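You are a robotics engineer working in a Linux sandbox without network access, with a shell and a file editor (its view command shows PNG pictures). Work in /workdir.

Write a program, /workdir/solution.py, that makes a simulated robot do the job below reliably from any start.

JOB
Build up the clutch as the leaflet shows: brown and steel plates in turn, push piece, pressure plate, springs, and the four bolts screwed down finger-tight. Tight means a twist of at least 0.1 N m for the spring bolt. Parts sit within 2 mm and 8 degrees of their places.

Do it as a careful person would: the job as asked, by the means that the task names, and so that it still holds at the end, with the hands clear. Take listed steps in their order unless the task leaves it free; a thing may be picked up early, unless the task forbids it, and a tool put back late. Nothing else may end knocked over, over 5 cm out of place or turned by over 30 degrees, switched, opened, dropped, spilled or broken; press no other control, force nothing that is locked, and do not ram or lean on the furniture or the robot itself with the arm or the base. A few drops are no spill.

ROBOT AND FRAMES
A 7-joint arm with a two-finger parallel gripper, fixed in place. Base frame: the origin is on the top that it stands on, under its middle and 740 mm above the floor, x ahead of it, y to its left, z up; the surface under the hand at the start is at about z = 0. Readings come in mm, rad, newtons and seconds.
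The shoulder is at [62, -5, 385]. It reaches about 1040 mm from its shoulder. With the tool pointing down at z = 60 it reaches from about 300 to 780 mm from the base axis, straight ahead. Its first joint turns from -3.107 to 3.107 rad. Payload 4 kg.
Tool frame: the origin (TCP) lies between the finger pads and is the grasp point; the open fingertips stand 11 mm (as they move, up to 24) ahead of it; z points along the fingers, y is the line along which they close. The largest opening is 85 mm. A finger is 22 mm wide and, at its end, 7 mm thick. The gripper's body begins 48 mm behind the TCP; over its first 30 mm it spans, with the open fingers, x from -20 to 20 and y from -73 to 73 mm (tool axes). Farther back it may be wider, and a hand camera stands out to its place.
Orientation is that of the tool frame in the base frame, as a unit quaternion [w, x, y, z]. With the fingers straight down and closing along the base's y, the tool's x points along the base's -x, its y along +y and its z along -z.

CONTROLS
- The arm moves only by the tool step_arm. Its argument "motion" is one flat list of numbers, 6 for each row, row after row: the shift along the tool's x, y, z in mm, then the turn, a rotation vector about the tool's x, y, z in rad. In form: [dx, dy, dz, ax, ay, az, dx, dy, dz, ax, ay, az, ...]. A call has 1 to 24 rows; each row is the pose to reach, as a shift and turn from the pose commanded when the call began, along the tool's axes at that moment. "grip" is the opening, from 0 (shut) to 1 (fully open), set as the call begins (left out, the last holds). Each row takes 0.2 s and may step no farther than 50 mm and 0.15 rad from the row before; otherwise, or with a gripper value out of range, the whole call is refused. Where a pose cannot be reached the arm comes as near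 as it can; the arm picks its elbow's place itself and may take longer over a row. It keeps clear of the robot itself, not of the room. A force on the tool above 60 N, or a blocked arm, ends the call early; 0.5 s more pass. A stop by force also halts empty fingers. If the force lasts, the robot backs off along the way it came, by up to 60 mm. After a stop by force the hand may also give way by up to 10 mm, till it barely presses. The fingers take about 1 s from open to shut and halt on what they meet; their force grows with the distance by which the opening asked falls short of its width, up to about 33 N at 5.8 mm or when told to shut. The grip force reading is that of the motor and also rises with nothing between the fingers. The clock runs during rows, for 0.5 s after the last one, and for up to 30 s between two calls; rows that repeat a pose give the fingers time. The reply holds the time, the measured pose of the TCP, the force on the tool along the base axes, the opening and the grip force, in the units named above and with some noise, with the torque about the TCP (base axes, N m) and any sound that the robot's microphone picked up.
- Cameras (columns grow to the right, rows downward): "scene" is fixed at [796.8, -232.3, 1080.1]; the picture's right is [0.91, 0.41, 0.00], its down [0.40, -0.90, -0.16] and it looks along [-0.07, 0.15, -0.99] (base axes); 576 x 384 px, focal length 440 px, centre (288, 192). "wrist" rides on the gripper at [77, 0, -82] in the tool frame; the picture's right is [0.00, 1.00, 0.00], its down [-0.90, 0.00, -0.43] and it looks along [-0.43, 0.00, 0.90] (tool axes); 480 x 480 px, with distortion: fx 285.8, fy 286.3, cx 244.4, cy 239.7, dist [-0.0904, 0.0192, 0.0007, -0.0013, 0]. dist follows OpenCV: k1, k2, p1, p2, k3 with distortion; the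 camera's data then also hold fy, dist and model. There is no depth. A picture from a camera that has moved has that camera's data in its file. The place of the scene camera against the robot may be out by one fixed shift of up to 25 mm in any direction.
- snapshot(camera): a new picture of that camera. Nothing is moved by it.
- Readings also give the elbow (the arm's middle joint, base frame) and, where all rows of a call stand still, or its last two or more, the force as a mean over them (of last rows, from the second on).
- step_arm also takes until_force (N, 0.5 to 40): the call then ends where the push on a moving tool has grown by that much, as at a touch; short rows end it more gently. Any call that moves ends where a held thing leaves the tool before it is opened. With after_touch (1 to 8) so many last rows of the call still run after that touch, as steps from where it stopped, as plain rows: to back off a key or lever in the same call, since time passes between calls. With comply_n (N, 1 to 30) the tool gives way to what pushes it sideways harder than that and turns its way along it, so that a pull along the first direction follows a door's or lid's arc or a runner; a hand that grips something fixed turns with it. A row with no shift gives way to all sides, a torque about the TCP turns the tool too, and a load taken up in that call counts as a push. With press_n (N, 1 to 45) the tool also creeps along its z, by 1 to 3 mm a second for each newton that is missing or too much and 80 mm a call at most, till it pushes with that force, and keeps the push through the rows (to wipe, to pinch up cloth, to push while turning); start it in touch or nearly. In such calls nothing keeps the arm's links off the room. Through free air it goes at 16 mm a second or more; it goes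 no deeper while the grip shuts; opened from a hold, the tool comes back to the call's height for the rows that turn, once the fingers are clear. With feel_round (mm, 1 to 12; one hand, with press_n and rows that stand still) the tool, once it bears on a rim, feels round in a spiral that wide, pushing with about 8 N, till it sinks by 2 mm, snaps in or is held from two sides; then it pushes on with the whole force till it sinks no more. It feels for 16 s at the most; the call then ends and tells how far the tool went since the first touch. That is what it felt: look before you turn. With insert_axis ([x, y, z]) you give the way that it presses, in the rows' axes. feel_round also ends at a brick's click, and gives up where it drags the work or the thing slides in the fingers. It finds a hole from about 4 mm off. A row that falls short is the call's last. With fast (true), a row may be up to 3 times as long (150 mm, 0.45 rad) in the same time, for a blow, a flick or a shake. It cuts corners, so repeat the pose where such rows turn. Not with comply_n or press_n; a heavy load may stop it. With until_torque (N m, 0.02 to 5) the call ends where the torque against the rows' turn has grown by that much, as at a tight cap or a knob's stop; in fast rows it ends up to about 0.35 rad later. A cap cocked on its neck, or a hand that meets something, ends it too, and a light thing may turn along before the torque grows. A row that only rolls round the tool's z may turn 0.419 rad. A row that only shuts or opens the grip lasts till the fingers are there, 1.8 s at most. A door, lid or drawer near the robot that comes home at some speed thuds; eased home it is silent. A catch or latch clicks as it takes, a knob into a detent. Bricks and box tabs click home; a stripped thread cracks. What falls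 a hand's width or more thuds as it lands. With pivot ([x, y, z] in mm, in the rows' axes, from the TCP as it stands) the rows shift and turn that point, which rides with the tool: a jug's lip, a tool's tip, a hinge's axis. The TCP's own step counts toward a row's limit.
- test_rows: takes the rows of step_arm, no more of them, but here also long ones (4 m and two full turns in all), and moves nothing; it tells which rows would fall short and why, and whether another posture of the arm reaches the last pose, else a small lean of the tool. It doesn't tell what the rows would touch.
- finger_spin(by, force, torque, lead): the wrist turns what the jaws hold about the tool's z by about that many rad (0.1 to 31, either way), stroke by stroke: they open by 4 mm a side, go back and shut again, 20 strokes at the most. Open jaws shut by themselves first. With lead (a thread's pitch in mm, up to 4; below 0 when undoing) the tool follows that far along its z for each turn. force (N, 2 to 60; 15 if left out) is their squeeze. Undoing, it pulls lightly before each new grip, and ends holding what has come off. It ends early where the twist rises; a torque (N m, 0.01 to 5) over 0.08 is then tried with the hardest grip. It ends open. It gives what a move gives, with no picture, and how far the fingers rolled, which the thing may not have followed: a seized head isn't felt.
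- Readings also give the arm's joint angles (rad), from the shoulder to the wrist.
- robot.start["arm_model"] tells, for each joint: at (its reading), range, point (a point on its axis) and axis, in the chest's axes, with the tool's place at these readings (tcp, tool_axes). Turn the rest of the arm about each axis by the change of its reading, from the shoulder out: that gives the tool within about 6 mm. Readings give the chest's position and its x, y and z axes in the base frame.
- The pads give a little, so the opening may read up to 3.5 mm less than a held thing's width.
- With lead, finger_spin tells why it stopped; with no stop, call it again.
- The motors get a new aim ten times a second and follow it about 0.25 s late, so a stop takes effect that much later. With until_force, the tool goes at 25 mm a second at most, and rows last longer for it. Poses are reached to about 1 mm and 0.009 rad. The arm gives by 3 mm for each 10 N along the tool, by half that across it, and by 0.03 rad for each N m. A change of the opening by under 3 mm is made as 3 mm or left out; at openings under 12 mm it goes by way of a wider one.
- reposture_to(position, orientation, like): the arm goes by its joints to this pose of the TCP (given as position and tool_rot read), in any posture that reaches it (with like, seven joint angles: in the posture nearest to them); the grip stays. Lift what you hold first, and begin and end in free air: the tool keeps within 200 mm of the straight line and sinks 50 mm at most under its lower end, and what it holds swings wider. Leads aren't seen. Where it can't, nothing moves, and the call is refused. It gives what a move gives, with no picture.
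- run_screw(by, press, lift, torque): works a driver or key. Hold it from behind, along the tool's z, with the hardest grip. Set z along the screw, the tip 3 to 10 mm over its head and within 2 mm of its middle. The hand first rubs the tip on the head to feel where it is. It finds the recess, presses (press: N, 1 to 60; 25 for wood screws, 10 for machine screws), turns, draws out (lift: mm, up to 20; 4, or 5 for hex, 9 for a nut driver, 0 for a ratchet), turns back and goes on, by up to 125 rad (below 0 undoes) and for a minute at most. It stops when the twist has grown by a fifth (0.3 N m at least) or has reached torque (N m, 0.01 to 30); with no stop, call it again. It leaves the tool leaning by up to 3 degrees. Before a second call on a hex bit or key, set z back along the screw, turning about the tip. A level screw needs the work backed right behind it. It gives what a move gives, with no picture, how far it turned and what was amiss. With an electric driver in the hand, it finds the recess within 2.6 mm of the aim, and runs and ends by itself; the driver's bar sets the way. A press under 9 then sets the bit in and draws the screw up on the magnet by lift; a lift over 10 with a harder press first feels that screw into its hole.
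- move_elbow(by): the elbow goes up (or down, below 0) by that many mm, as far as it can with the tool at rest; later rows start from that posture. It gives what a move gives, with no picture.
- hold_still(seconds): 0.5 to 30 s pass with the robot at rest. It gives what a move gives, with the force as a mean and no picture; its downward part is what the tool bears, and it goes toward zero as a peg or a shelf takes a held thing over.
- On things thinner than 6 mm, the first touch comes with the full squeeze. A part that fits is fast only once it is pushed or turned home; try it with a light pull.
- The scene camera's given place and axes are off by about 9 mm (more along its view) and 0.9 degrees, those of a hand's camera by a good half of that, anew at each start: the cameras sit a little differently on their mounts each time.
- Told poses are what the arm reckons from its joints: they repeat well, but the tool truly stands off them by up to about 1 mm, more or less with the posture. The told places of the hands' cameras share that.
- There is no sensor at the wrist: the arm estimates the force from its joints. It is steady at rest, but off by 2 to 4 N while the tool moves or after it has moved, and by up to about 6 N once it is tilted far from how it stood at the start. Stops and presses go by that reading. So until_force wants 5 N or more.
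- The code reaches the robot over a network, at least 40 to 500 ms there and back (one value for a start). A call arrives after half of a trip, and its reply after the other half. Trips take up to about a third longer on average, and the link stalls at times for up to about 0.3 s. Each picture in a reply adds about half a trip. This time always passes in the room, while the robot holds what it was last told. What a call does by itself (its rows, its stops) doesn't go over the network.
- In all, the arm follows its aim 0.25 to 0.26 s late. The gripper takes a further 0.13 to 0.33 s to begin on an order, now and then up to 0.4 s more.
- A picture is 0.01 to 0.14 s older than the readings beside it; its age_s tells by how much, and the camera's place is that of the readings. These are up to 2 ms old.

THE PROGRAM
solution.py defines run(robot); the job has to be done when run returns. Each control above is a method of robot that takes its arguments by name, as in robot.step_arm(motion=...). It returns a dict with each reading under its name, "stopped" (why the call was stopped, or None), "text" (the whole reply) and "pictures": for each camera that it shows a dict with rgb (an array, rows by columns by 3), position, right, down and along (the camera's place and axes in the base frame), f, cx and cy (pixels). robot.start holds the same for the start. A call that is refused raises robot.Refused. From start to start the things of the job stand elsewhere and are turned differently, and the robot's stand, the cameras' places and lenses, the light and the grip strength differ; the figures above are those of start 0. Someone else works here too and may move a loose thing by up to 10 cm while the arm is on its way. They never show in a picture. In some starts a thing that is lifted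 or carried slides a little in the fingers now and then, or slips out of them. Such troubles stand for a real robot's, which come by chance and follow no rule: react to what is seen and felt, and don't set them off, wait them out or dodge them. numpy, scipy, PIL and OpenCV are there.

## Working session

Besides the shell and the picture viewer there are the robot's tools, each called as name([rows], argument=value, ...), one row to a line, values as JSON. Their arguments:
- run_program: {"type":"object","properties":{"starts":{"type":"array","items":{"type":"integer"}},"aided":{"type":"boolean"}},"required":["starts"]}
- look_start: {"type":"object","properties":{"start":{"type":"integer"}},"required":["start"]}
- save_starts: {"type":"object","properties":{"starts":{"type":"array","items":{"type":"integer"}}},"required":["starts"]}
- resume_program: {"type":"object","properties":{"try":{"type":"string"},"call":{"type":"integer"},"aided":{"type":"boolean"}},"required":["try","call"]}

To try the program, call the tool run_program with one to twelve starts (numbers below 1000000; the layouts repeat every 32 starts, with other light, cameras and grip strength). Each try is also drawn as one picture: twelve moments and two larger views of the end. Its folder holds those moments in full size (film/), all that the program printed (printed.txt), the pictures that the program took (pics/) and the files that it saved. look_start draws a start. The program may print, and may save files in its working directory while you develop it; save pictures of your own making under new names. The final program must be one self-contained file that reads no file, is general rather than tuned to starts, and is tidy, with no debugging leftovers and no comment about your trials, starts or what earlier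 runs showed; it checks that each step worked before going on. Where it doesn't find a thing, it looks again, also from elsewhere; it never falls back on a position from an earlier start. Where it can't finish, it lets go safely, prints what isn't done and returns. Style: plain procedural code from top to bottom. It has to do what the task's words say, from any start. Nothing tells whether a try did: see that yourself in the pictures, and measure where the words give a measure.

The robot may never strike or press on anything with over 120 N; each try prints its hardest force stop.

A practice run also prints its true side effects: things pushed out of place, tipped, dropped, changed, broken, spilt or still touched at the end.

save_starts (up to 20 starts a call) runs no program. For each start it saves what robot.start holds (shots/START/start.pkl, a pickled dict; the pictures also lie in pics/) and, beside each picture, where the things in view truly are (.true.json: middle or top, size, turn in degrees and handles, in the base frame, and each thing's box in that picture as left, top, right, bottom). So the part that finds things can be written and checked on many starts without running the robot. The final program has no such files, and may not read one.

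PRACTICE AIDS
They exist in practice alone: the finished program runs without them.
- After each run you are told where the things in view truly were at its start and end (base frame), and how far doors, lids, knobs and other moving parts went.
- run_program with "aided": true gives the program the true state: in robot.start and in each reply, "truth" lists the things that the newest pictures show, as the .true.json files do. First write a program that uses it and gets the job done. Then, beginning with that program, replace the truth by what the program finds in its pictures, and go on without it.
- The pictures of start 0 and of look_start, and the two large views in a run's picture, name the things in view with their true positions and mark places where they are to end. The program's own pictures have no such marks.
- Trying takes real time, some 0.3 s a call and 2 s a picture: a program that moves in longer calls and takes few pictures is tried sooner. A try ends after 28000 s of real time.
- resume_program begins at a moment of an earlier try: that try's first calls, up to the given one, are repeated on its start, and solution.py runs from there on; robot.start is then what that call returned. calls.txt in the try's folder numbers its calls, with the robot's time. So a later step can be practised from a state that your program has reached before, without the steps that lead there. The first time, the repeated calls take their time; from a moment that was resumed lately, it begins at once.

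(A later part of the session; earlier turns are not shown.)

```bash
cd /workdir; wc -l src/* dev/*; cat src/1_base.py
```

```text
  376 src/1_base.py
  263 src/2_vision.py
  301 src/3_parts.py
  138 src/4_look.py
  180 src/5_plan.py
   35 dev/base0.py
   67 dev/base1.py
   40 dev/base2.py
    3 dev/build.sh
    8 dev/ed.py
   33 dev/exp_bolts.py
   45 dev/exp_rings.py
   54 dev/g.py
    1 dev/m0.npy
    6 dev/m1.py
   28 dev/m2.py
   12 dev/mont.py
   39 dev/off.py
   38 dev/rec.py
    6 dev/sn.py
   21 dev/t_plan.py
   11 dev/t_survey.py
   11 dev/tru.py
   18 dev/x_collect.py
 1734 total
"""Builds up the clutch: seven plates, push piece, pressure plate, four springs, four bolts.

The scene camera finds the basket roughly. The wrist camera is then calibrated on the basket's
posts and finds everything else. Lengths are in mm, angles in rad, poses are 4 x 4 matrices in
the base frame. The board frame lies on the table under the basket's middle, with x towards the
steel plates and y towards the leaflet.
"""
from functools import cache, partial
from itertools import pairwise, product
from types import SimpleNamespace

import cv2
import numpy as np
from scipy.ndimage import gaussian_filter1d, map_coordinates, minimum_filter1d
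from scipy.optimize import least_squares
from scipy.spatial.transform import Rotation

DEG = np.pi / 180
UP = np.array([0.0, 0.0, 1.0])

# The parts board and the basket, in the board frame.
BOARD_TOP, RAIL_TOP = 12.0, 22.0
STACK_FOOT, HUB_FLOOR, HUB_TOP, RIM_TOP, POST_TOP = 46.0, 65.5, 68.0, 72.0, 97.0
POSTS = np.array([[18, 18, 0], [-18, -18, 0], [-18, 18, 0], [18, -18, 0]], float)
FIXTURES = (  # x from, x to, y from, y to, top
    [(-407, 407, -230, 86, BOARD_TOP), (-12, 12, -122, -98, 29), (-86, 86, -220, -190, 28)]
    + [(x, x + 295, row + side - 4, row + side + 4, RAIL_TOP)
       for x in (-402, 107) for row in (8, -148) for side in (-22, 22)])
WORK_AREA, CELL = (-500, 500, -290, 180), 2.0

# Each kind of part as a stack of cylinders along its own z: radius, from, to.
SHAPES = {
    "friction plate": [(53.5, -1.5, 1.5)],
    "steel plate": [(53.5, -1, 1)],
    "pressure plate": [(54, 0, 7.5), (12.6, 7.5, 24.5)],
    "push piece": [(3.5, -16, 0), (9, 0, 1.5), (5.9, 1.5, 18.3)],
    "spring": [(10, -12.5, 12.5)],
    "bolt": [(3, -14.5, 0), (10.3, 0, 1.7), (7.4, 1.7, 10.4)],
}
HEX_CORNER = SHAPES["bolt"][2][0]
# Rounded edges show a little inside these shapes.
LOOKS = {**SHAPES, "spring": [(9.4, -10.7, 10.7)], "pressure plate": [(54, 7.3, 7.5), (12.6, 7.5, 24.5)]}
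RINGS = ("friction plate", "steel plate")
PLATES = RINGS + ("pressure plate",)
COUNTS = {"pressure plate": 1, "friction plate": 4, "steel plate": 3, "spring": 4, "push piece": 1, "bolt": 4}
# Where the pads hold a solid part: level on its axis, width, wanted contact below, lowest fingertip.
HOLDS = {"pressure plate": (18.5, 25.5, 6, 9.5), "push piece": (14.5, 11.7, 3.5, 3.5),
         "spring": (7, 19.5, 4.5, -10), "bolt": (7, 13, 4, 3)}
RIM_HOLDS = {"push piece": (0.8, 18), "bolt": (0.8, 20.6)}
RING_HOLDS = {"friction plate": (51.2, 21), "steel plate": (45, 17.3)}  # radius, width
SLACK = 8.0  # how much wider than a part the fingers open
# How far above its seat a part may be let go, guided by the basket.
FREE_FALL = {"friction plate": 40, "steel plate": 40, "pressure plate": 21, "push piece": 10, "spring": 10, "bolt": 0}
PERIODS = {"friction plate": 45 * DEG, "steel plate": 30 * DEG, "pressure plate": 90 * DEG, "bolt": 60 * DEG}
RESTING_LEANS = {"push piece": (0, 102, 180), "spring": (0, 90), "bolt": (0, 63, 115, 180)}  # degrees

# The wrist camera's nominal place in the tool frame.
EYE = np.array([77.0, 0.0, -82.0])

S = SimpleNamespace()  # what is known about the robot and the scene


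# ---------------------------------------------------------------- poses

def pose_of(position=(0, 0, 0), turn=(0, 0, 0)):
    """The pose with this position and this rotation vector."""
    pose = np.eye(4)
    pose[:3, :3] = cv2.Rodrigues(np.array(turn, float))[0]
    pose[:3, 3] = position
    return pose


def turn_of(pose):
    return Rotation.from_matrix(pose[:3, :3]).as_rotvec()


def placed(pose, points):
    return np.asarray(points, float) @ pose[:3, :3].T + pose[:3, 3]


def local(pose, points):
    return (np.asarray(points, float) - pose[:3, 3]) @ pose[:3, :3]


def moved_to(pose, position):
    pose = pose.copy()
    pose[:3, 3] = position
    return pose


def raised(pose, height):
    return moved_to(pose, pose[:3, 3] + height * UP)


def spin(angle):
    return pose_of(turn=angle * UP)


def between(start, goal, share):
    step = np.linalg.inv(start) @ goal
    return start @ pose_of(share * step[:3, 3], share * turn_of(step))


def distance(a, b):
    return float(np.linalg.norm(a[:3, 3] - b[:3, 3]))


def lean_of(pose):
    """The angle between the pose's z and the vertical."""
    return float(np.arccos(np.clip(pose[2, 2], -1, 1)))


def heading_of(pose):
    return float(np.arctan2(pose[1, 0], pose[0, 0]))


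def wrapped(angle, period=2 * np.pi):
    return (angle + period / 2) % period - period / 2


def outward(angles):
    angles = np.asarray(angles, float)
    return np.stack([np.cos(angles), np.sin(angles), 0 * angles], -1)


def hand_down(heading, tilt=0.0):
    """Fingers down, the camera towards the heading; a tilt swings the fingertips that way too."""
    return spin(heading) @ pose_of(turn=(np.pi, 0, 0)) @ pose_of(turn=(0, tilt, 0))


# ---------------------------------------------------------------- the arm's and the hand's shape

def measure_arm(start):
    model = start["arm_model"]
    points = np.array(model["point"] + [model["tcp"]], float)
    S.links = np.linalg.norm(np.diff(points[1::2], axis=0), axis=1)
    S.shoulder = np.array([*points[0, :2], points[1, 2]]) + start["chest position"]
    S.limits = np.array(model["range"], float)


def arm_at(joints):
    """The tool's pose, and the places of elbow and wrist, at these joint angles."""
    pose, places = pose_of(S.shoulder) @ spin(joints[0]), []
    for bend, roll, link in zip(joints[1::2], joints[2::2], S.links):
        pose = pose @ pose_of(turn=(0, bend, 0)) @ pose_of((0, 0, link), -roll * UP)
        places.append(pose[:3, 3])
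    return pose @ spin(np.pi), places[0], places[1]


def joints_for(tool):
    """Joint angles with the elbow up that reach this pose with room to spare, or None."""
    upper, fore, hand = S.links
    wrist = tool[:3, 3] - hand * tool[:3, 2] - S.shoulder
    cosine = (wrist @ wrist - upper ** 2 - fore ** 2) / (2 * upper * fore)
    if not np.cos(S.limits[3, 1] - 0.08) < cosine < np.cos(0.42):
        return None
    swing, elbow = np.arctan2(wrist[1], wrist[0]), np.arccos(cosine)
    shoulder = (np.arctan2(np.hypot(*wrist[:2]), wrist[2])
                - np.arctan2(fore * np.sin(elbow), upper + fore * cosine))
    rest = (spin(swing) @ pose_of(turn=(0, shoulder + elbow, 0))).T @ tool @ spin(np.pi)
    first, last = np.arctan2(rest[1, 2], rest[0, 2]), np.arctan2(rest[2, 1], -rest[2, 0])
    bend = np.arccos(np.clip(rest[2, 2], -1, 1))
    if abs(first) > 2.2:
        first, bend, last = wrapped(first + np.pi), -bend, wrapped(last + np.pi)
    joints = np.array([swing, shoulder, 0, elbow, -first, bend, -last])
    return joints if abs(bend) < S.limits[5, 1] - 0.15 and abs(last) < 2.8 else None


def awkwardness(joints):
    """Grows towards a straight wrist, a stretched elbow and the ends of the wrist's rolls."""
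    return (12 * max(0, 0.4 - abs(joints[5])) + 3 * max(0, 0.7 - joints[3])
            + 0.3 * abs(joints[4]) + 0.2 * abs(joints[6]) + 2 * max(0, abs(joints[6]) - 2))


def tip_reach(width):
    """How far the fingertips stand ahead of the TCP at this opening."""
    return 24.4 - 13.3 * ((width - 8) / 77) ** 2


def hand_boxes(width):
    """The hand at this opening as boxes in the tool frame: (x range, y range, z range)."""
    half, tip = width / 2, tip_reach(width)
    boxes = []
    for side in (1, -1):
        for x, y, z in ((11, (half, half + 7), (tip - 38, tip)),
                        (8, (half + 7, half + 13.5), (tip - 40, tip - 6)),
                        (20, (half, half + 31), (tip - 58, tip - 36))):
            boxes.append(((-x, x), sorted(side * v for v in y), z))
    return boxes + [((-20, 20), (-73, 73), (-100, -38 - width / 8)),
                    ((-52, 40), (-45, 45), (-165, -82)),
                    ((40, 100), (-18, 18), (-135, -78)),
                    ((35, 86), (-48, 48), (-165, -138)),
                    ((-48, 48), (-48, 48), (-360, -165))]


@cache
def hand_points(width):
    """Points on the hand's surface in the tool frame, and the room each of them needs."""
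    points, room = [], []
    for number, box in enumerate(hand_boxes(width)):
        finger = number in (0, 1, 3, 4)
        gap = 3.7 if finger else 10 if number < 7 else 24
        axes = [np.linspace(low, high, int((high - low) / gap) + 2) for low, high in box]
        grid = np.stack(np.meshgrid(*axes, indexing="ij"), -1).reshape(-1, 3)
        grid = grid[np.isclose(grid[:, :, None], np.array(box, float)).any(axis=(1, 2))]
        points.append(grid)
        room.append(np.full(len(grid), 0.0 if finger else 6.0))
    return np.vstack(points), np.concatenate(room)


# ---------------------------------------------------------------- what stands in the way

@cache
def surface_points(kind):
    """Points that cover a part, in its own frame."""
    if kind in RINGS:
        radii = np.arange(41, 62, 2.0) if kind == "friction plate" else np.arange(37.5, 54, 2.0)
        return np.vstack([radius * outward(np.arange(0, 2 * np.pi, 0.025)) + z * UP
                          for radius in radii for z in SHAPES[kind][0][1:]])
    rounds = []
    for radius, low, high in SHAPES[kind]:
        levels = [(radius, z) for z in np.arange(low, high, 1.5)]
        levels += [(r, z) for r in np.arange(radius, 0, -1.5) for z in (low, high)]
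        rounds += [r * outward(np.arange(0, 2 * np.pi, 1.2 / r)) + z * UP for r, z in levels]
    return np.vstack(rounds)


def cells_of(points):
    """Rows and columns of the relief under these points."""
    spots = np.rint(local(S.board, points)[..., :2] + 600).astype(int).clip(0, 1199)
    return spots[..., 1], spots[..., 0]


def bare_relief():
    """The heights of table, board, basket, leaflet and robot stand, on a 1 mm grid."""
    x, y = np.meshgrid(np.arange(-600.0, 600), np.arange(-600.0, 600))
    relief = np.clip(1.45 * (y - S.leaflet_foot), 0, 280)
    for x0, x1, y0, y1, top in FIXTURES:
        relief[(x >= x0) & (x <= x1) & (y >= y0) & (y <= y1)] = top
    for radius, top in ((76, 40), (62, RIM_TOP), (56, STACK_FOOT), (39.5, HUB_TOP), (33, HUB_FLOOR)):
        relief[np.hypot(x, y) <= radius] = top
    relief[np.hypot(abs(x) - 18, abs(y) - 18) <= 6] = POST_TOP
    stand = local(S.board, S.shoulder)
    for radius, top in ((170, 130), (70, 450)):
        near = np.hypot(x - stand[0], y - stand[1]) <= radius
        relief[near] = np.maximum(relief[near], top)
    return (relief + S.board[2, 3]).astype(np.float32)


def widened(relief, margin):
    shape = cv2.MORPH_ELLIPSE if margin < 6 else cv2.MORPH_RECT
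    return cv2.dilate(relief, cv2.getStructuringElement(shape, (2 * margin + 1,) * 2))


def relief_without(spared=None):
    """The heights of everything known, but for one loose part."""
    exact, rough = np.zeros_like(S.bare), np.zeros_like(S.bare)
    for part in S.parts + S.fitted:
        if part is not spared:
            points = placed(part.pose, surface_points(part.kind))
            np.maximum.at(exact if part.measured else rough, cells_of(points), points[:, 2])
    return np.maximum(S.bare, np.maximum(widened(exact, 1), widened(rough, 3)))


def clearance(tool, hand, relief):
    """How far the hand could sink from this pose before it meets the relief."""
    points = placed(tool, hand[0])
    return float((points[:, 2] - hand[1] - relief[cells_of(points)]).min())


def arm_clearance(joints, hand, relief):
    tool, elbow, wrist = arm_at(joints)
    forearm = np.linspace(elbow, wrist, 8)
    return min(clearance(tool, hand, relief), float((forearm[:, 2] - 60 - relief[cells_of(forearm)]).min()))


# ---------------------------------------------------------------- moving

def note(reply, settled=True):
    """Takes in a reply's readings, and keeps track of the pose that the arm was last told."""
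    w, x, y, z = reply["tool_rot"]
    S.tool = pose_of(reply["position"], Rotation.from_quat([x, y, z, w]).as_rotvec())
    S.joints, S.width = np.array(reply["joint angles"]), reply["width"]
    if reply["stopped"] or S.aim is None or distance(S.aim, S.tool) > 3:
        S.aim = S.tool
    elif settled:
        S.aim = between(S.aim, S.tool, 0.3)
    return reply


def steps_between(start, goal, step):
    way = np.linalg.inv(start) @ goal
    count = int(max(np.linalg.norm(way[:3, 3]) / step, np.linalg.norm(turn_of(way)) / 0.12)) + 1
    return [between(start, goal, (k + 1) / count) for k in range(count)]


def move(goal, step=40.0, via=(), **options):
    """Moves the tool along straight lines. Returns why it ended early, or None."""
    poses = [pose for leg in pairwise([S.aim, *via, goal]) for pose in steps_between(*leg, step)]
    for _ in range(4 + len(poses) // 24):
        rows = [np.linalg.inv(S.aim) @ pose for pose in poses[:24]]
        reply = S.robot.step_arm(motion=[float(x) for row in rows for x in (*row[:3, 3], *turn_of(row))], **options)
        S.aim, poses = poses[len(rows) - 1], poses[len(rows):]
        note(reply, settled="until_force" not in options)
        if reply["stopped"] or (not poses and distance(S.tool, goal) < 3):
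            return reply["stopped"]
        poses = steps_between(S.aim, (poses or [goal])[0], step) + poses[1:]
    return "out of reach"


def feel_to(goal, step=2.0, force=7.0):
    """Moves gently until the goal or a touch. Returns how far from the goal it ended."""
    for _ in range(2):
        if not move(goal, step, until_force=force):
            return 0.0
    return distance(S.tool, goal)


def settle_at(goal):
    """Repeats a pose until the readings agree closely with it."""
    for _ in range(4):
        if move(goal) or distance(S.tool, goal) < 0.45:
            return


def set_grip(opening):
    rows = 2 + int(abs(opening - S.width) / 17)
    reply = S.robot.step_arm(motion=[0.0] * 6 * rows, grip=float(np.clip(opening / 85, 0, 1)))
    return note(reply, settled=False)


def reposture(goal, joints):
    x, y, z, w = Rotation.from_matrix(goal[:3, :3]).as_quat().tolist()
    try:
        reply = S.robot.reposture_to(position=goal[:3, 3].tolist(), orientation=[w, x, y, z],
                                     like=joints.tolist())
    except S.robot.Refused:
        return False
    S.aim = goal
    return not note(reply)["stopped"]


def travel(goal, opening=None):
    """Takes the empty hand to a pose, as high over everything as needed. Tells if it got there."""
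    opening = S.width if opening is None else opening
    relief, hand = widened(relief_without(), 15), hand_points(max(opening, S.width))
    if opening > S.width + 3:
        move(raised(S.aim, max(0, 15 - clearance(S.aim, hand, relief))))
        set_grip(opening)
    for rise, drop in sorted(product((0, 50, 110, 200), repeat=2), key=sum):
        first = S.joints if rise == 0 else joints_for(raised(S.aim, rise))
        last = joints_for(raised(goal, drop))
        if first is None or last is None:
            continue
        if min(arm_clearance(joints, hand, relief) for joints in np.linspace(first, last, 25)) < 25:
            continue
        if rise:
            move(raised(S.aim, rise))
        if reposture(raised(goal, drop), last):
            if opening < S.width - 3:
                set_grip(opening)
            return not (drop and move(goal, 25))
        break
    set_grip(opening)
    return not move(goal, via=route(S.aim, goal, hand, relief, 25))


def route(start, goal, body, relief, margin):
    """Poses between two poses that rise once and sink once, and keep a body over the relief."""
    poses = [start, *steps_between(start, goal, 20)]
    least = np.array([pose[2, 3] + margin - clearance(pose, body, relief) for pose in poses])
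    least[[0, -1]] = np.maximum(least[[0, -1]], (start[2, 3], goal[2, 3]))
    heights = np.minimum(np.maximum.accumulate(least), np.maximum.accumulate(least[::-1])[::-1])
    return [moved_to(pose, (*pose[:2, 3], height)) for pose, height in zip(poses, heights)]
```

```bash
cd /workdir; cat src/2_vision.py src/3_parts.py
```

```text
# ---------------------------------------------------------------- pictures

def prepared(shot, width=None):
    """A camera's picture with its lens, its pose and its colours; width is the hand's opening."""
    axes = np.array([shot["right"], shot["down"], shot["along"]], float).T
    smooth = cv2.GaussianBlur(shot["rgb"].astype(np.float32), (0, 0), 0.8)
    red, green, blue = cv2.split(np.log(smooth + 6))
    picture = SimpleNamespace(
        told=pose_of(shot["position"], Rotation.from_matrix(axes).as_rotvec()),
        focal=np.array([shot["f"], shot.get("fy", shot["f"])]),
        centre=np.array([shot["cx"], shot["cy"]]) - 0.5,
        dist=np.array(shot.get("dist", np.zeros(5)), float),
        tones=np.sqrt(shot["rgb"].astype(np.float32) / 255),
        light=green, redness=red - green, blueness=blue - red,
        free=np.ones(green.shape, np.uint8), tool=S.tool, width=width, contrast={}, tints={}, ground={})
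    picture.pose = picture.told
    if width is not None:
        remount(picture)
    return picture


def remount(picture):
    """Applies the wrist camera's calibration to a picture and masks the hand in it."""
    picture.pose = picture.told @ S.mount
    picture.free[:] = 1
    for box in hand_boxes(picture.width)[:6]:
        corners = project(picture, placed(picture.tool, list(product(*box))))
        cv2.fillConvexPoly(picture.free, cv2.convexHull(corners.round().astype(np.int32)), 0)
    half, tip = picture.width / 2, tip_reach(picture.width)
    for side in (1, -1):
        linkage = [(x, side * y, z) for x in (-20, 20)
                   for y, z in ((half, tip - 38), (half + 31, tip - 38), (0, -48), (0, -80), (73, -80))]
        corners = project(picture, placed(picture.tool, linkage))
        cv2.fillConvexPoly(picture.free, cv2.convexHull(corners.round().astype(np.int32)), 0)
    picture.free = cv2.erode(picture.free, np.ones((7, 7), np.uint8), borderValue=0)


def take_picture(camera="wrist"):
    shot = S.robot.snapshot(camera=camera)["pictures"][camera]
    return prepared(shot, S.width if camera == "wrist" else None)


def project(picture, points, pose=None):
    """The pixels (column, row) at which these points show."""
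    seen = local(picture.pose if pose is None else pose, points)
    flat = np.clip(seen[..., :2] / np.maximum(seen[..., 2:], 1), -2, 2)
    x, y = flat[..., 0], flat[..., 1]
    k1, k2, p1, p2, k3 = picture.dist
    square = x * x + y * y
    gain = 1 + square * (k1 + square * (k2 + square * k3))
    bent = np.stack([x * gain + 2 * p1 * x * y + p2 * (square + 2 * x * x),
                     y * gain + p1 * (square + 2 * y * y) + 2 * p2 * x * y], -1)
    return bent * picture.focal + picture.centre


def sample(layer, pixels):
    return map_coordinates(layer, [pixels[..., 1], pixels[..., 0]], order=1, mode="nearest")


def in_view(picture, pixels):
    rows, columns = picture.free.shape
    column, row = np.rint(np.moveaxis(pixels, -1, 0)).astype(int)
    inside = (column > 1) & (column < columns - 2) & (row > 1) & (row < rows - 2)
    return inside & (picture.free[row.clip(0, rows - 1), column.clip(0, columns - 1)] > 0)


def level_grid(middle, half, cell):
    """A level square of points around a middle."""
    steps = np.arange(-round(half / cell), round(half / cell) + 1) * cell
    x, y = np.meshgrid(steps, steps)
    return np.stack([x, y, 0 * x], -1) + middle


def band_mean(values, known, inner, outer, cell):
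    """The mean of a map's known values over a round band about each cell, and the known share."""
    size = int(outer / cell) + 1
    radius = np.hypot(*np.mgrid[-size:size + 1, -size:size + 1]) * cell
    kernel = np.clip((outer - radius) / cell + 0.5, 0, 1) - np.clip((inner - radius) / cell + 0.5, 0, 1) * (inner > 0)
    kernel = (kernel / kernel.sum()).astype(np.float32)
    total, share = (cv2.filter2D(layer.astype(np.float32), -1, kernel, borderType=cv2.BORDER_CONSTANT)
                    for layer in (values * known, known))
    return total / np.maximum(share, 0.05), share


def peaks(score, least, apart):
    """The cells of a map's peaks, the highest first."""
    score, found = score.astype(np.float32), []
    while score.max() > least and len(found) < 12:
        row, column = np.unravel_index(score.argmax(), score.shape)
        found.append((row, column))
        cv2.circle(score, (int(column), int(row)), int(apart), float(least) - 1, -1)
    return found


# ---------------------------------------------------------------- fitting outlines to pictures

def circle(radius, height, count, middle=(0, 0, 0)):
    """An outline: rows of a point and the outline's direction there, in a part's frame."""
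    angles = (np.arange(count) + 0.5) * 2 * np.pi / count
    return np.c_[radius * outward(angles) + height * UP + middle, outward(angles + np.pi / 2)]


def trace(picture, pose, outline):
    """Where an outline shows in a picture, and the directions across it there."""
    pixels = project(picture, placed(pose, outline[:, :3]))
    along = project(picture, placed(pose, outline[:, :3] + 0.1 * outline[:, 3:])) - pixels
    along /= np.maximum(np.linalg.norm(along, axis=-1, keepdims=True), 1e-9)
    return pixels, along[..., ::-1] * (1, -1)


def nearest_edges(picture, pixels, across, reach):
    """How far from each pixel, across the outline, the clearest edge lies, and how clear it is."""
    steps = np.arange(-reach - 2, reach + 2.01, 0.25)
    lines = pixels[:, None] + steps[:, None] * across[:, None]
    along = across[:, None, ::-1] * (1, -1)
    profile = np.array([sum(sample(picture.tones[..., channel], lines + side * along) for side in (-1, 0, 1))
                        for channel in range(3)]) / 3
    slopes = 4 * gaussian_filter1d(profile, 2.5, axis=2, order=1)
    strength = np.sqrt(slopes.mean(0) ** 2 + 9 * slopes.var(0))
    peak = np.zeros(strength.shape, bool)
    peak[:, 8:-8] = (strength[:, 8:-8] >= strength[:, 7:-9]) & (strength[:, 8:-8] > strength[:, 9:-7])
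    best = (peak * np.sqrt(strength) * np.exp(-0.5 * (steps / reach) ** 2)).argmax(1).clip(1)
    index = np.arange(len(best))
    before, top, after = (strength[index, best + k] for k in (-1, 0, 1))
    shift = steps[best] + 0.125 * np.clip((before - after) / np.minimum(before - 2 * top + after, -1e-9), -1, 1)
    return shift, peak[index, best] * top / (top + 0.012)


def fit(pictures, outline_for, pose, spread, reaches, axes=np.eye(3)):
    """Fits a part's pose to the edges in pictures. Returns the pose and the share that agrees.

    outline_for gives the outline seen from a place in the part's frame. spread tells how far
    each of the pose's shifts and turns along the axes may plausibly be off; zero holds it fixed.
    """
    spread, change, agreeing = np.array(spread, float), np.zeros(6), 0.0

    def changed(by):
        shift, turn = (by * spread).reshape(2, 3) @ axes.T
        return moved_to(pose_of(turn=turn) @ pose, pose[:3, 3] + shift)

    for reach in reaches:
        matches = []
        for picture in pictures:
            outline = outline_for(local(changed(change), picture.pose[:3, 3]))
            pixels, across = trace(picture, changed(change), outline)
            seen = in_view(picture, pixels)
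            if seen.sum() > 5:
                shift, weight = nearest_edges(picture, pixels[seen], across[seen], reach)
                edges = pixels[seen] + shift[:, None] * across[seen]
                matches.append((picture, outline[seen, :3], edges, across[seen], weight))
        if not matches:
            return pose, 0.0

        def misses(by):
            trial = changed(by)
            return np.concatenate([((project(picture, placed(trial, points)) - edges) * across).sum(1)
                                   for picture, points, edges, across, _ in matches])

        weights = np.concatenate([match[4] for match in matches])
        slopes = np.array([(misses(change + 0.01 * axis) - misses(change)) / 0.01 for axis in np.eye(6)]).T
        for _ in range(6):
            miss = misses(change)
            trust = weights / (1 + (miss / (0.3 * reach)) ** 2) ** 2
            change = change - np.linalg.solve(slopes.T * trust @ slopes + np.eye(6), slopes.T @ (trust * miss) + change)
        agreeing = float(np.mean((abs(misses(change)) < 0.8) & (weights > 0.4)))
    return changed(change), agreeing


def edge_scores(picture, points, directions, blur):
    """For many trial outlines at once: how clearly the picture has edges along each of them."""
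    if blur not in picture.contrast:
        smooth = cv2.GaussianBlur(picture.tones, (0, 0), blur)
        grey = smooth.mean(2, keepdims=True)
        layers = np.concatenate([grey, 1.7 * (smooth - grey)], 2)
        slope = np.gradient(layers, axis=1) + 1j * np.gradient(layers, axis=0)
        power = (abs(slope) ** 2).sum(2)
        picture.contrast[blur] = (slope ** 2).sum(2) / (power + (0.012 / blur) ** 2)
    pixels = project(picture, points)
    along = (project(picture, points + 0.1 * directions) - pixels) @ (1, 1j)
    field = picture.contrast[blur]
    value = sample(field.real, pixels) + 1j * sample(field.imag, pixels)
    agreement = -(value * np.conj(along) ** 2).real / np.maximum(abs(along) ** 2, 1e-12)
    seen = in_view(picture, pixels)
    return (np.maximum(agreement, 0) ** 2 * seen).sum(-1) / np.maximum(seen.sum(-1), 0.3 * seen.shape[-1])


def shift_scores(pictures, outline_for, pose, shifts, blur):
    """For each of these shifts of a part, how well its outline lies on edges."""
    scores = 0
    for picture in pictures:
        outline = outline_for(local(pose, picture.pose[:3, 3]))
        scores = scores + edge_scores(picture, placed(pose, outline[:, :3]) + shifts[:, None],
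                                      outline[:, 3:] @ pose[:3, :3].T, blur) / len(pictures)
    return scores


# ---------------------------------------------------------------- the basket and the calibration

def find_board(picture):
    """The board's rough pose from the scene camera: the basket's green foot, and the brown plates."""
    grid = level_grid((500, 0, 20), 700, 2.5)
    pixels = project(picture, grid)
    seen = in_view(picture, pixels)
    redness, blueness = sample(picture.redness, pixels), sample(picture.blueness, pixels)
    redness, blueness = redness - np.median(redness[seen]), blueness - np.median(blueness[seen])
    green = np.clip(np.minimum(-redness - 0.1, 0.06 - redness - blueness) / 0.08, 0, 1)
    inside, outside = (band_mean(blueness, seen, *band, 2.5)[0] for band in ((0, 62), (85, 105)))
    foot, share = band_mean(green, seen, 66, 78, 2.5)
    score = (foot - band_mean(green, seen, 82, 95, 2.5)[0] + 0.5 * np.clip(inside - outside, -1, 0.4)) * (share > 0.95)
    basket = grid[np.unravel_index(score.argmax(), score.shape)]
    brown = band_mean(redness, seen, 43, 52, 2.5)[0] - np.maximum(
        band_mean(redness, seen, 25, 36, 2.5)[0], band_mean(redness, seen, 60, 70, 2.5)[0])
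    brown[(np.linalg.norm(grid - basket, axis=2) > 420) | (share < 0.7)] = 0
    plates = [grid[cell] for cell in peaks(brown, max(0.05, 0.5 * brown.max()), 40)]
    if score.max() < 0.24 or not plates:
        return None
    x, y, _ = np.mean(plates, axis=0) - basket
    return pose_of(basket * (1, 1, 0), (np.arctan2(y, x) - np.arctan2(-70, -255)) * UP)


def post_outline(eye):
    return np.vstack([circle(radius, 0, 24, post) for post in POSTS for radius in (4, 6)])


def find_posts(picture, guess, within):
    """Searches a picture for the four post tops around a guess. Returns their pose, or None."""
    best = (0.0, None)
    for height in (-8, -4, 0, 4, 8):
        grid = level_grid(guess[:3, 3] + height * UP, within + 40, 0.5)
        pixels = project(picture, grid)
        light, seen = sample(picture.light, pixels), in_view(picture, pixels)
        bore, wall, around = (band_mean(light, seen, *band, 0.5)[0] for band in ((0, 3), (4.3, 5.7), (6.8, 8)))
        response = np.clip(np.minimum(wall - bore, 2 * (wall - around)), 0, 1) * seen
        size = len(grid) - 120
        for angle in heading_of(guess) + np.arange(-45, 45, 1.5) * DEG:
            corners = np.rint(placed(spin(angle), POSTS) / 0.5).astype(int) + 60
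            total = sum(response[y:y + size, x:x + size] for x, y, _ in corners)
            row, column = np.unravel_index(total.argmax(), total.shape)
            if total.max() > best[0]:
                best = (total.max(), pose_of(grid[row + 60, column + 60], angle * UP))
    if best[1] is None:
        return None
    pose, agreeing = fit([picture], post_outline, best[1], (3, 3, 6, 0, 0, 0.05), (2.5, 1.5, 1.5))
    return pose if agreeing > 0.42 else None


def adjust_mount(views, posts, height_spread):
    """Finds the camera's mount and the posts' pose that agree best with all views of the posts."""
    pixels = [project(picture, placed(seen, POSTS)) for picture, seen in views]

    def misses(x):
        mount = pose_of(x[:3], x[3:6] / 200)
        points = placed(moved_to(spin(x[9] / 25) @ posts, posts[:3, 3] + x[6:9]), POSTS)
        slips = x[10:].reshape(-1, 3)
        seen = [(project(picture, points + slip, picture.told @ mount) - target).ravel() / 0.15
                for (picture, _), target, slip in zip(views, pixels, slips)]
        return np.concatenate(seen + [x[:3] / 5, x[3:6] / 2, [x[8] / height_spread], slips.ravel() / 0.25])

    x = least_squares(misses, np.zeros(10 + 3 * len(views)), loss="soft_l1", f_scale=2).x
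    S.mount = pose_of(x[:3], x[3:6] / 200)
    return moved_to(spin(x[9] / 25) @ posts, posts[:3, 3] + x[6:9])


# ---------------------------------------------------------------- how the parts look

def line(start, end, count):
    way = np.subtract(end, start, dtype=float)
    return np.c_[start + np.outer((np.arange(count) + 0.5) / count, way), np.tile(way / np.linalg.norm(way), (count, 1))]


def repeated(outline, times):
    """An outline copied so many times round the z axis."""
    turns = [spin(2 * np.pi * k / times) for k in range(times)]
    return np.vstack([placed(turn, outline.reshape(-1, 3)).reshape(-1, 6) for turn in turns])


def arc(radius, start, end, count):
    angles = np.linspace(start, end, count) * DEG
    return np.c_[radius * outward(angles), outward(angles + np.pi / 2)]


@cache
def ring_outline(kind):
    """A ring's edges, each running with the plate on its left. A tab or a gap lies along x."""
    if kind == "friction plate":
        return repeated(np.vstack([
            arc(53.5, 11, 34, 6), arc(41, 0, 37.5, 6) * (1, 1, 1, -1, -1, -1), line((61.5, -4.5, 0), (61.5, 4.5, 0), 3),
            line((54.5, -6, 0), (60.5, -6, 0), 3), line((60.5, 6, 0), (54.5, 6, 0), 3)]), 8)
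    tooth = np.vstack([line((37.5, 3, 0), (37.5, -3, 0), 2), line((40, 4.25, 0), (38, 4.25, 0), 2),
                       line((38, -4.25, 0), (40, -4.25, 0), 2)])
    return repeated(np.vstack([arc(53.5, 0, 25, 6), arc(41, -4, 4, 2) * (1, 1, 1, -1, -1, -1),
                               placed(spin(15 * DEG), tooth.reshape(-1, 3)).reshape(-1, 6)]), 12)


def buried(kind, points):
    """Which of these points, in a part's frame, lie inside it."""
    radius, inside = np.hypot(points[..., 0], points[..., 1]), False
    for outer, low, high in LOOKS[kind]:
        across = radius
        if kind == "bolt" and outer == HEX_CORNER:
            across = abs(points @ outward(np.array([30, 90, 150]) * DEG).T).max(-1) / np.cos(30 * DEG)
        inside = inside | (across < outer - 0.05) & (points[..., 2] > low + 0.05) & (points[..., 2] < high - 0.05)
    return inside


def outline_of(kind, eye):
    """The edges of a part that can be seen from a place in its frame."""
    if kind in RINGS:
        edges = ring_outline(kind).copy()
        wall_hidden = np.cross(edges[:, 3:], eye - edges[:, :3])[:, 2] > 0
        edges[:, 2] = np.sign(eye[2]) * SHAPES[kind][0][2] * wall_hidden
        return edges
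    edges = []
    for radius, low, high in LOOKS[kind]:
        if kind == "bolt" and radius == HEX_CORNER:
            corner, neighbour = radius * outward([0, 60 * DEG])
            edges.append(repeated(np.vstack([line(corner + z * UP, neighbour + z * UP, 4) for z in (low, high)]
                                            + [line(corner + low * UP, corner + high * UP, 4)]), 6))
            continue
        edges += [circle(radius, z, int(min(4 * radius, 72))) for z in (low, high)[high - low < 1:]]
        graze = np.arccos(min(radius / np.hypot(*eye[:2]), 1))
        for side in radius * outward(np.arctan2(eye[1], eye[0]) + np.array([graze, -graze])):
            edges.append(line(side + low * UP, side + high * UP, int((high - low) / 2) + 1))
    if kind == "spring":
        edges += [circle(7.3, z, 32) for z in LOOKS[kind][0][1:]]
    if kind == "pressure plate":
        edges += [circle(6.8, 7.5, 32, post) for post in POSTS] + [circle(radius, 24.5, 28) for radius in (7.1, 11.2)]
    edges = np.vstack(edges)
    sights = eye - edges[:, :3]
    sights /= np.linalg.norm(sights, axis=1, keepdims=True)
    steps = np.r_[0.3, 0.7, np.arange(1.2, 30, 1.0)][:, None, None]
    return edges[~buried(kind, edges[:, :3] + steps * sights).any(0)]


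def tint(picture, kind):
    """How much each pixel has the colour of this kind of part, judged against the board's wood."""
    if kind in picture.tints:
        return picture.tints[kind]
    red, blue = picture.redness - S.wood[0], picture.blueness - S.wood[1]
    if kind == "friction plate":
        margin = np.minimum((red - 0.06) / 0.08, (blue + 0.62) / 0.15)
    elif kind == "push piece":
        margin = (-blue - 0.42) / 0.25
    elif kind == "spring":
        margin = (blue - 0.55) / 0.3
    else:
        margin = np.minimum(np.minimum((blue - 0.1) / 0.14, (0.7 - blue) / 0.15), (red + 0.3) / 0.08)
    picture.tints[kind] = np.clip(margin, 0, 1).astype(np.float32)
    return picture.tints[kind]


def measure_wood(pictures):
    points = placed(S.board, [(side * x, y, BOARD_TOP) for side in (-1, 1) for x in range(120, 400, 10) for y in (-72, 76)])
    colours = []
    for picture in pictures:
        pixels = project(picture, points)
        pixels = pixels[in_view(picture, pixels)]
        colours.append(np.c_[sample(picture.redness, pixels), sample(picture.blueness, pixels)])
    S.wood = np.median(np.vstack(colours), axis=0)


# ---------------------------------------------------------------- a part's exact pose

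def colour_share(pictures, kind, pose, shifts):
    """For each of these shifts of a part, how much of its body shows its colour."""
    body = np.vstack([circle(max(radius - 6, 0.6 * radius), (low + high) / 2, 6 + int(radius / 3))[:, :3]
                      for radius, low, high in SHAPES[kind]])
    total, count = 0, 0
    for picture in pictures:
        pixels = project(picture, placed(pose, body) + shifts[:, None])
        seen = in_view(picture, pixels)
        total, count = total + (sample(tint(picture, kind), pixels) * seen).sum(1), count + seen.sum(1)
    return total / np.maximum(count, 0.3 * len(body))


def refit(pictures, kind, pose, spread, reaches=(3, 2, 1.5), axes=np.eye(3)):
    """Fits a part from a close guess. Returns its pose and how well the pictures bear it out."""
    pose, agreeing = fit(pictures, partial(outline_of, kind), pose, spread, reaches, axes)
    return pose, agreeing * min(1.0, colour_share(pictures, kind, pose, np.zeros((1, 3)))[0] / 0.6)


def best_yaw(pictures, kind, pose):
    """The part turned about its own axis so that its tabs, teeth, holes or flats lie on edges."""
    if kind not in PERIODS:
        return pose
    turns = [pose @ spin(angle) for angle in np.arange(-0.5, 0.5, 1 / 15) * PERIODS[kind]]
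    return max(turns, key=lambda turn: shift_scores(pictures, partial(outline_of, kind), turn, np.zeros((1, 3)), 1.2))


def likeliest(pictures, kind, trials, count):
    """Of trial poses, each with its trial shifts, the few that match colour and edges best."""
    ranked, blur = [], 3.0 if kind in PLATES else 1.8
    for pose, shifts in trials:
        colour = colour_share(pictures, kind, pose, shifts)
        likely = np.argsort(-colour)[:max(150, len(shifts) // 8)]
        scores = 0.5 * colour[likely] + shift_scores(pictures, partial(outline_of, kind), pose, shifts[likely], blur)
        ranked.append((scores.max(), moved_to(pose, pose[:3, 3] + shifts[likely[scores.argmax()]])))
    return [pose for _, pose in sorted(ranked, key=lambda trial: -trial[0])[:count]]


def resting(kind, lean, heading):
    """A part's pose on a floor at height zero, its z leaning towards the heading."""
    turn = spin(heading) @ pose_of(turn=(0, lean, 0)) @ spin(30 * DEG)
    return raised(turn, -placed(turn, surface_points(kind))[:, 2].min())


def resolve(pictures, kind, place, within, floors, leans):
    """Searches pictures for a part that leans by one of these angles on one of these floors."""
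    shifts = level_grid(place * (1, 1, 0), within, 3.0 if kind in PLATES else 2.0).reshape(-1, 3)
    layers = [shifts + floor * UP for floor in floors]
    trials = []
    for lean in leans:
        if lean % 180 == 0:
            trials += [(resting(kind, lean * DEG, 0), layer) for layer in layers]
        else:
            step = 15 if lean in RESTING_LEANS.get(kind, ()) else 30
            trials += [(resting(kind, lean * DEG, heading * DEG), np.vstack(layers)) for heading in range(0, 360, step)]
    results = []
    for pose in likeliest(pictures, kind, trials, 6):
        pose = refit(pictures, kind, pose, (4, 4, 4, 0.1, 0.1, 0), (7, 4, 2.5) if kind in PLATES else (4, 2.5))[0]
        results.append(refit(pictures, kind, best_yaw(pictures, kind, pose), (2, 2, 2, 0.1, 0.1, 0.1)))
    return max(results, key=lambda result: result[1] - 0.015 * lean_of(result[0]))


def levelled(pose):
    """The pose with its z set upright."""
    axis = np.cross(pose[:3, 2], UP)
    turn = axis / max(np.linalg.norm(axis), 1e-9) * lean_of(pose)
    return moved_to(pose_of(turn=turn) @ pose, pose[:3, 3])


def floors_near(kind, place, relief):
    """The commonest heights on which a part may rest near a place."""
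    under = relief[cells_of(level_grid(place, 60 if kind in PLATES else 22, 2))]
    heights, counts = np.unique(2 * np.rint(under / 2), return_counts=True)
    return list(heights[np.argsort(-counts)[:4]])


def pose_in(pictures, kind, place, within, floors):
    """The pose of a part that lies near a place, and its quality."""
    pose, quality = resolve(pictures, kind, place, within, floors, RESTING_LEANS.get(kind, (0,)))
    if quality < 0.55:
        floors = np.arange(min(floors), max(floors) + 6, 7)
        leans = (10, 20, 32, 45, 60) if kind in PLATES else (20, 40, 78, 140)
        propped = resolve(pictures, kind, place, within, floors, leans)
        if propped[1] > quality + 0.05:
            pose, quality = propped
    if kind == "spring" and pose[2, 2] < 0:
        pose = pose @ pose_of(turn=(np.pi, 0, 0))
    if lean_of(pose) < 7 * DEG:
        upright = refit(pictures, kind, levelled(pose), (2, 2, 2, 0, 0, 0.1))
        if upright[1] > quality - 0.04:
            return upright
    return pose, quality


# ---------------------------------------------------------------- spotting parts from high up

def work_grid():
    return np.meshgrid(np.arange(*WORK_AREA[:2], CELL), np.arange(*WORK_AREA[2:], CELL))


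def ground_view(picture, height):
    """The pixels that show the work area at this height, and how far to trust each of them."""
    if height not in picture.ground:
        x, y = work_grid()
        eye = local(S.board, picture.pose[:3, 3])
        pixels = project(picture, placed(S.board, np.dstack([x, y, 0 * x + height])))
        slope_x, slope_y = (eye[0] - x) / (eye[2] - height), (eye[1] - y) / (eye[2] - height)
        weight = np.exp(-3 * (slope_x ** 2 + slope_y ** 2))
        for top, radius in ((40, 76), (RIM_TOP, 62)):
            weight *= np.hypot(x + slope_x * (top - height), y + slope_y * (top - height)) > radius
        weight *= (height == 0) | (y - slope_y * height > S.table_edge)
        picture.ground[height] = pixels.astype(np.float32), weight.astype(np.float32)
    return picture.ground[height]


def colour_map(pictures, kind, height):
    """How much of a part's colour shows over the work area at this height, and what of it is seen."""
    total, weights = 0, 0
    for picture in pictures:
        pixels, weight = ground_view(picture, height)
        weight = weight * cv2.remap(picture.free, pixels, None, cv2.INTER_NEAREST)
        total = total + weight * cv2.remap(tint(picture, kind), pixels, None, cv2.INTER_LINEAR)
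        weights = weights + weight
    return total / np.maximum(weights, 1e-3), weights > 0.03


def likeness(kind, colour, known):
    """How much the colour map about each cell looks like this kind of part."""
    def mean(values, inner, outer):
        value, share = band_mean(values, known, inner, outer, CELL)
        return value * np.minimum(share / 0.7, 1)

    if kind in RINGS:
        return mean(colour, 43, 52) - 0.5 * mean(colour, 20, 34) - 0.5 * mean(colour, 64, 72)
    if kind == "pressure plate":
        return np.minimum(mean(colour, 43, 52), mean(colour, 10, 38)) - mean(colour, 60, 70)
    return mean(colour, 0, 9) - 0.7 * mean(colour, 16, 20)


def measure_table(pictures):
    """Finds how far bare table reaches: to its front edge, and back to the leaflet's foot."""
    x, y = work_grid()
    (grey, known), (blue, _) = (colour_map(pictures, kind, 0) for kind in ("bolt", "spring"))
    covered = ((grey + blue > 0.3) | ~known).astype(np.uint8)
    covered = cv2.morphologyEx(covered, cv2.MORPH_CLOSE, np.ones((3, 3), np.uint8))
    covered = cv2.morphologyEx(covered, cv2.MORPH_OPEN, np.ones((3, 17), np.uint8)) > 0
    foot = minimum_filter1d(np.where(covered & (y > 95), y, y.max()).min(0), 25) - 5
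    S.leaflet_foot = np.interp(np.arange(-600, 600), x[0], foot)
    S.table_edge = np.median(np.where(covered & (y < -240), y, y.min()).max(0)) + 3
    S.bare = bare_relief()


def hide(pictures, points, margin):
    """Masks what shows at these points, and so many pixels around them."""
    for picture in pictures:
        pixels = project(picture, points)
        shade = np.zeros_like(picture.free)
        shade[tuple(np.rint(pixels[in_view(picture, pixels)][:, ::-1]).astype(int).T)] = 1
        picture.free[cv2.dilate(shade, np.ones((2 * margin + 1,) * 2, np.uint8)) > 0] = 0


def spots_of(pictures, kind):
    """Rough places of whatever looks like this kind of part outside the basket, the likeliest first."""
    x, y = work_grid()
    heights, scores = (4, 14, 24, 34), []
    for height in heights:
        colour, known = colour_map(pictures, kind, height)
        score = likeness(kind, colour, known & (np.hypot(x, y) > 78))
        scores.append(score * (y < S.leaflet_foot[x.astype(int) + 600] - 12))
    level = np.argmax(scores, axis=0)
    cells = peaks(np.max(scores, axis=0), *((0.3, 22) if kind in PLATES else (0.2, 9)))
    return [placed(S.board, (x[cell], y[cell], heights[level[cell]])) for cell in cells]


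def nearest_views(pictures, place):
    """The three pictures that show a place from nearest above."""
    around = place + 20 * outward(np.arange(6))
    showing = [picture for picture in pictures if in_view(picture, project(picture, around)).mean() > 0.4]
    return sorted(showing, key=lambda picture: np.linalg.norm((picture.pose[:3, 3] - place)[:2]))[:3]


def parts_in(pictures):
    """Lists the loose parts outside the basket that pictures from high up show."""
    S.parts = []
    for kind in COUNTS:
        missing = COUNTS[kind] - sum(part.kind == kind for part in S.fitted)
        relief, found = relief_without(), []
        for place in spots_of(pictures, kind)[:missing + 2 * (missing > 0)]:
            views = nearest_views(pictures, place)
            if not views:
                continue
            pose, quality = pose_in(views, kind, place, 9, floors_near(kind, place, relief))
            if all(distance(pose, other.pose) > 8 for other in found):
                found.append(SimpleNamespace(kind=kind, pose=pose, quality=quality, measured=quality > 0.5))
        found.sort(key=lambda part: -part.quality)
        S.parts += found[:missing]
        S.spares[kind] = found[missing:]
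        for part in found[:missing]:
            if part.measured and kind != "spring":
                hide(pictures, placed(part.pose, surface_points(kind)), 4)
```

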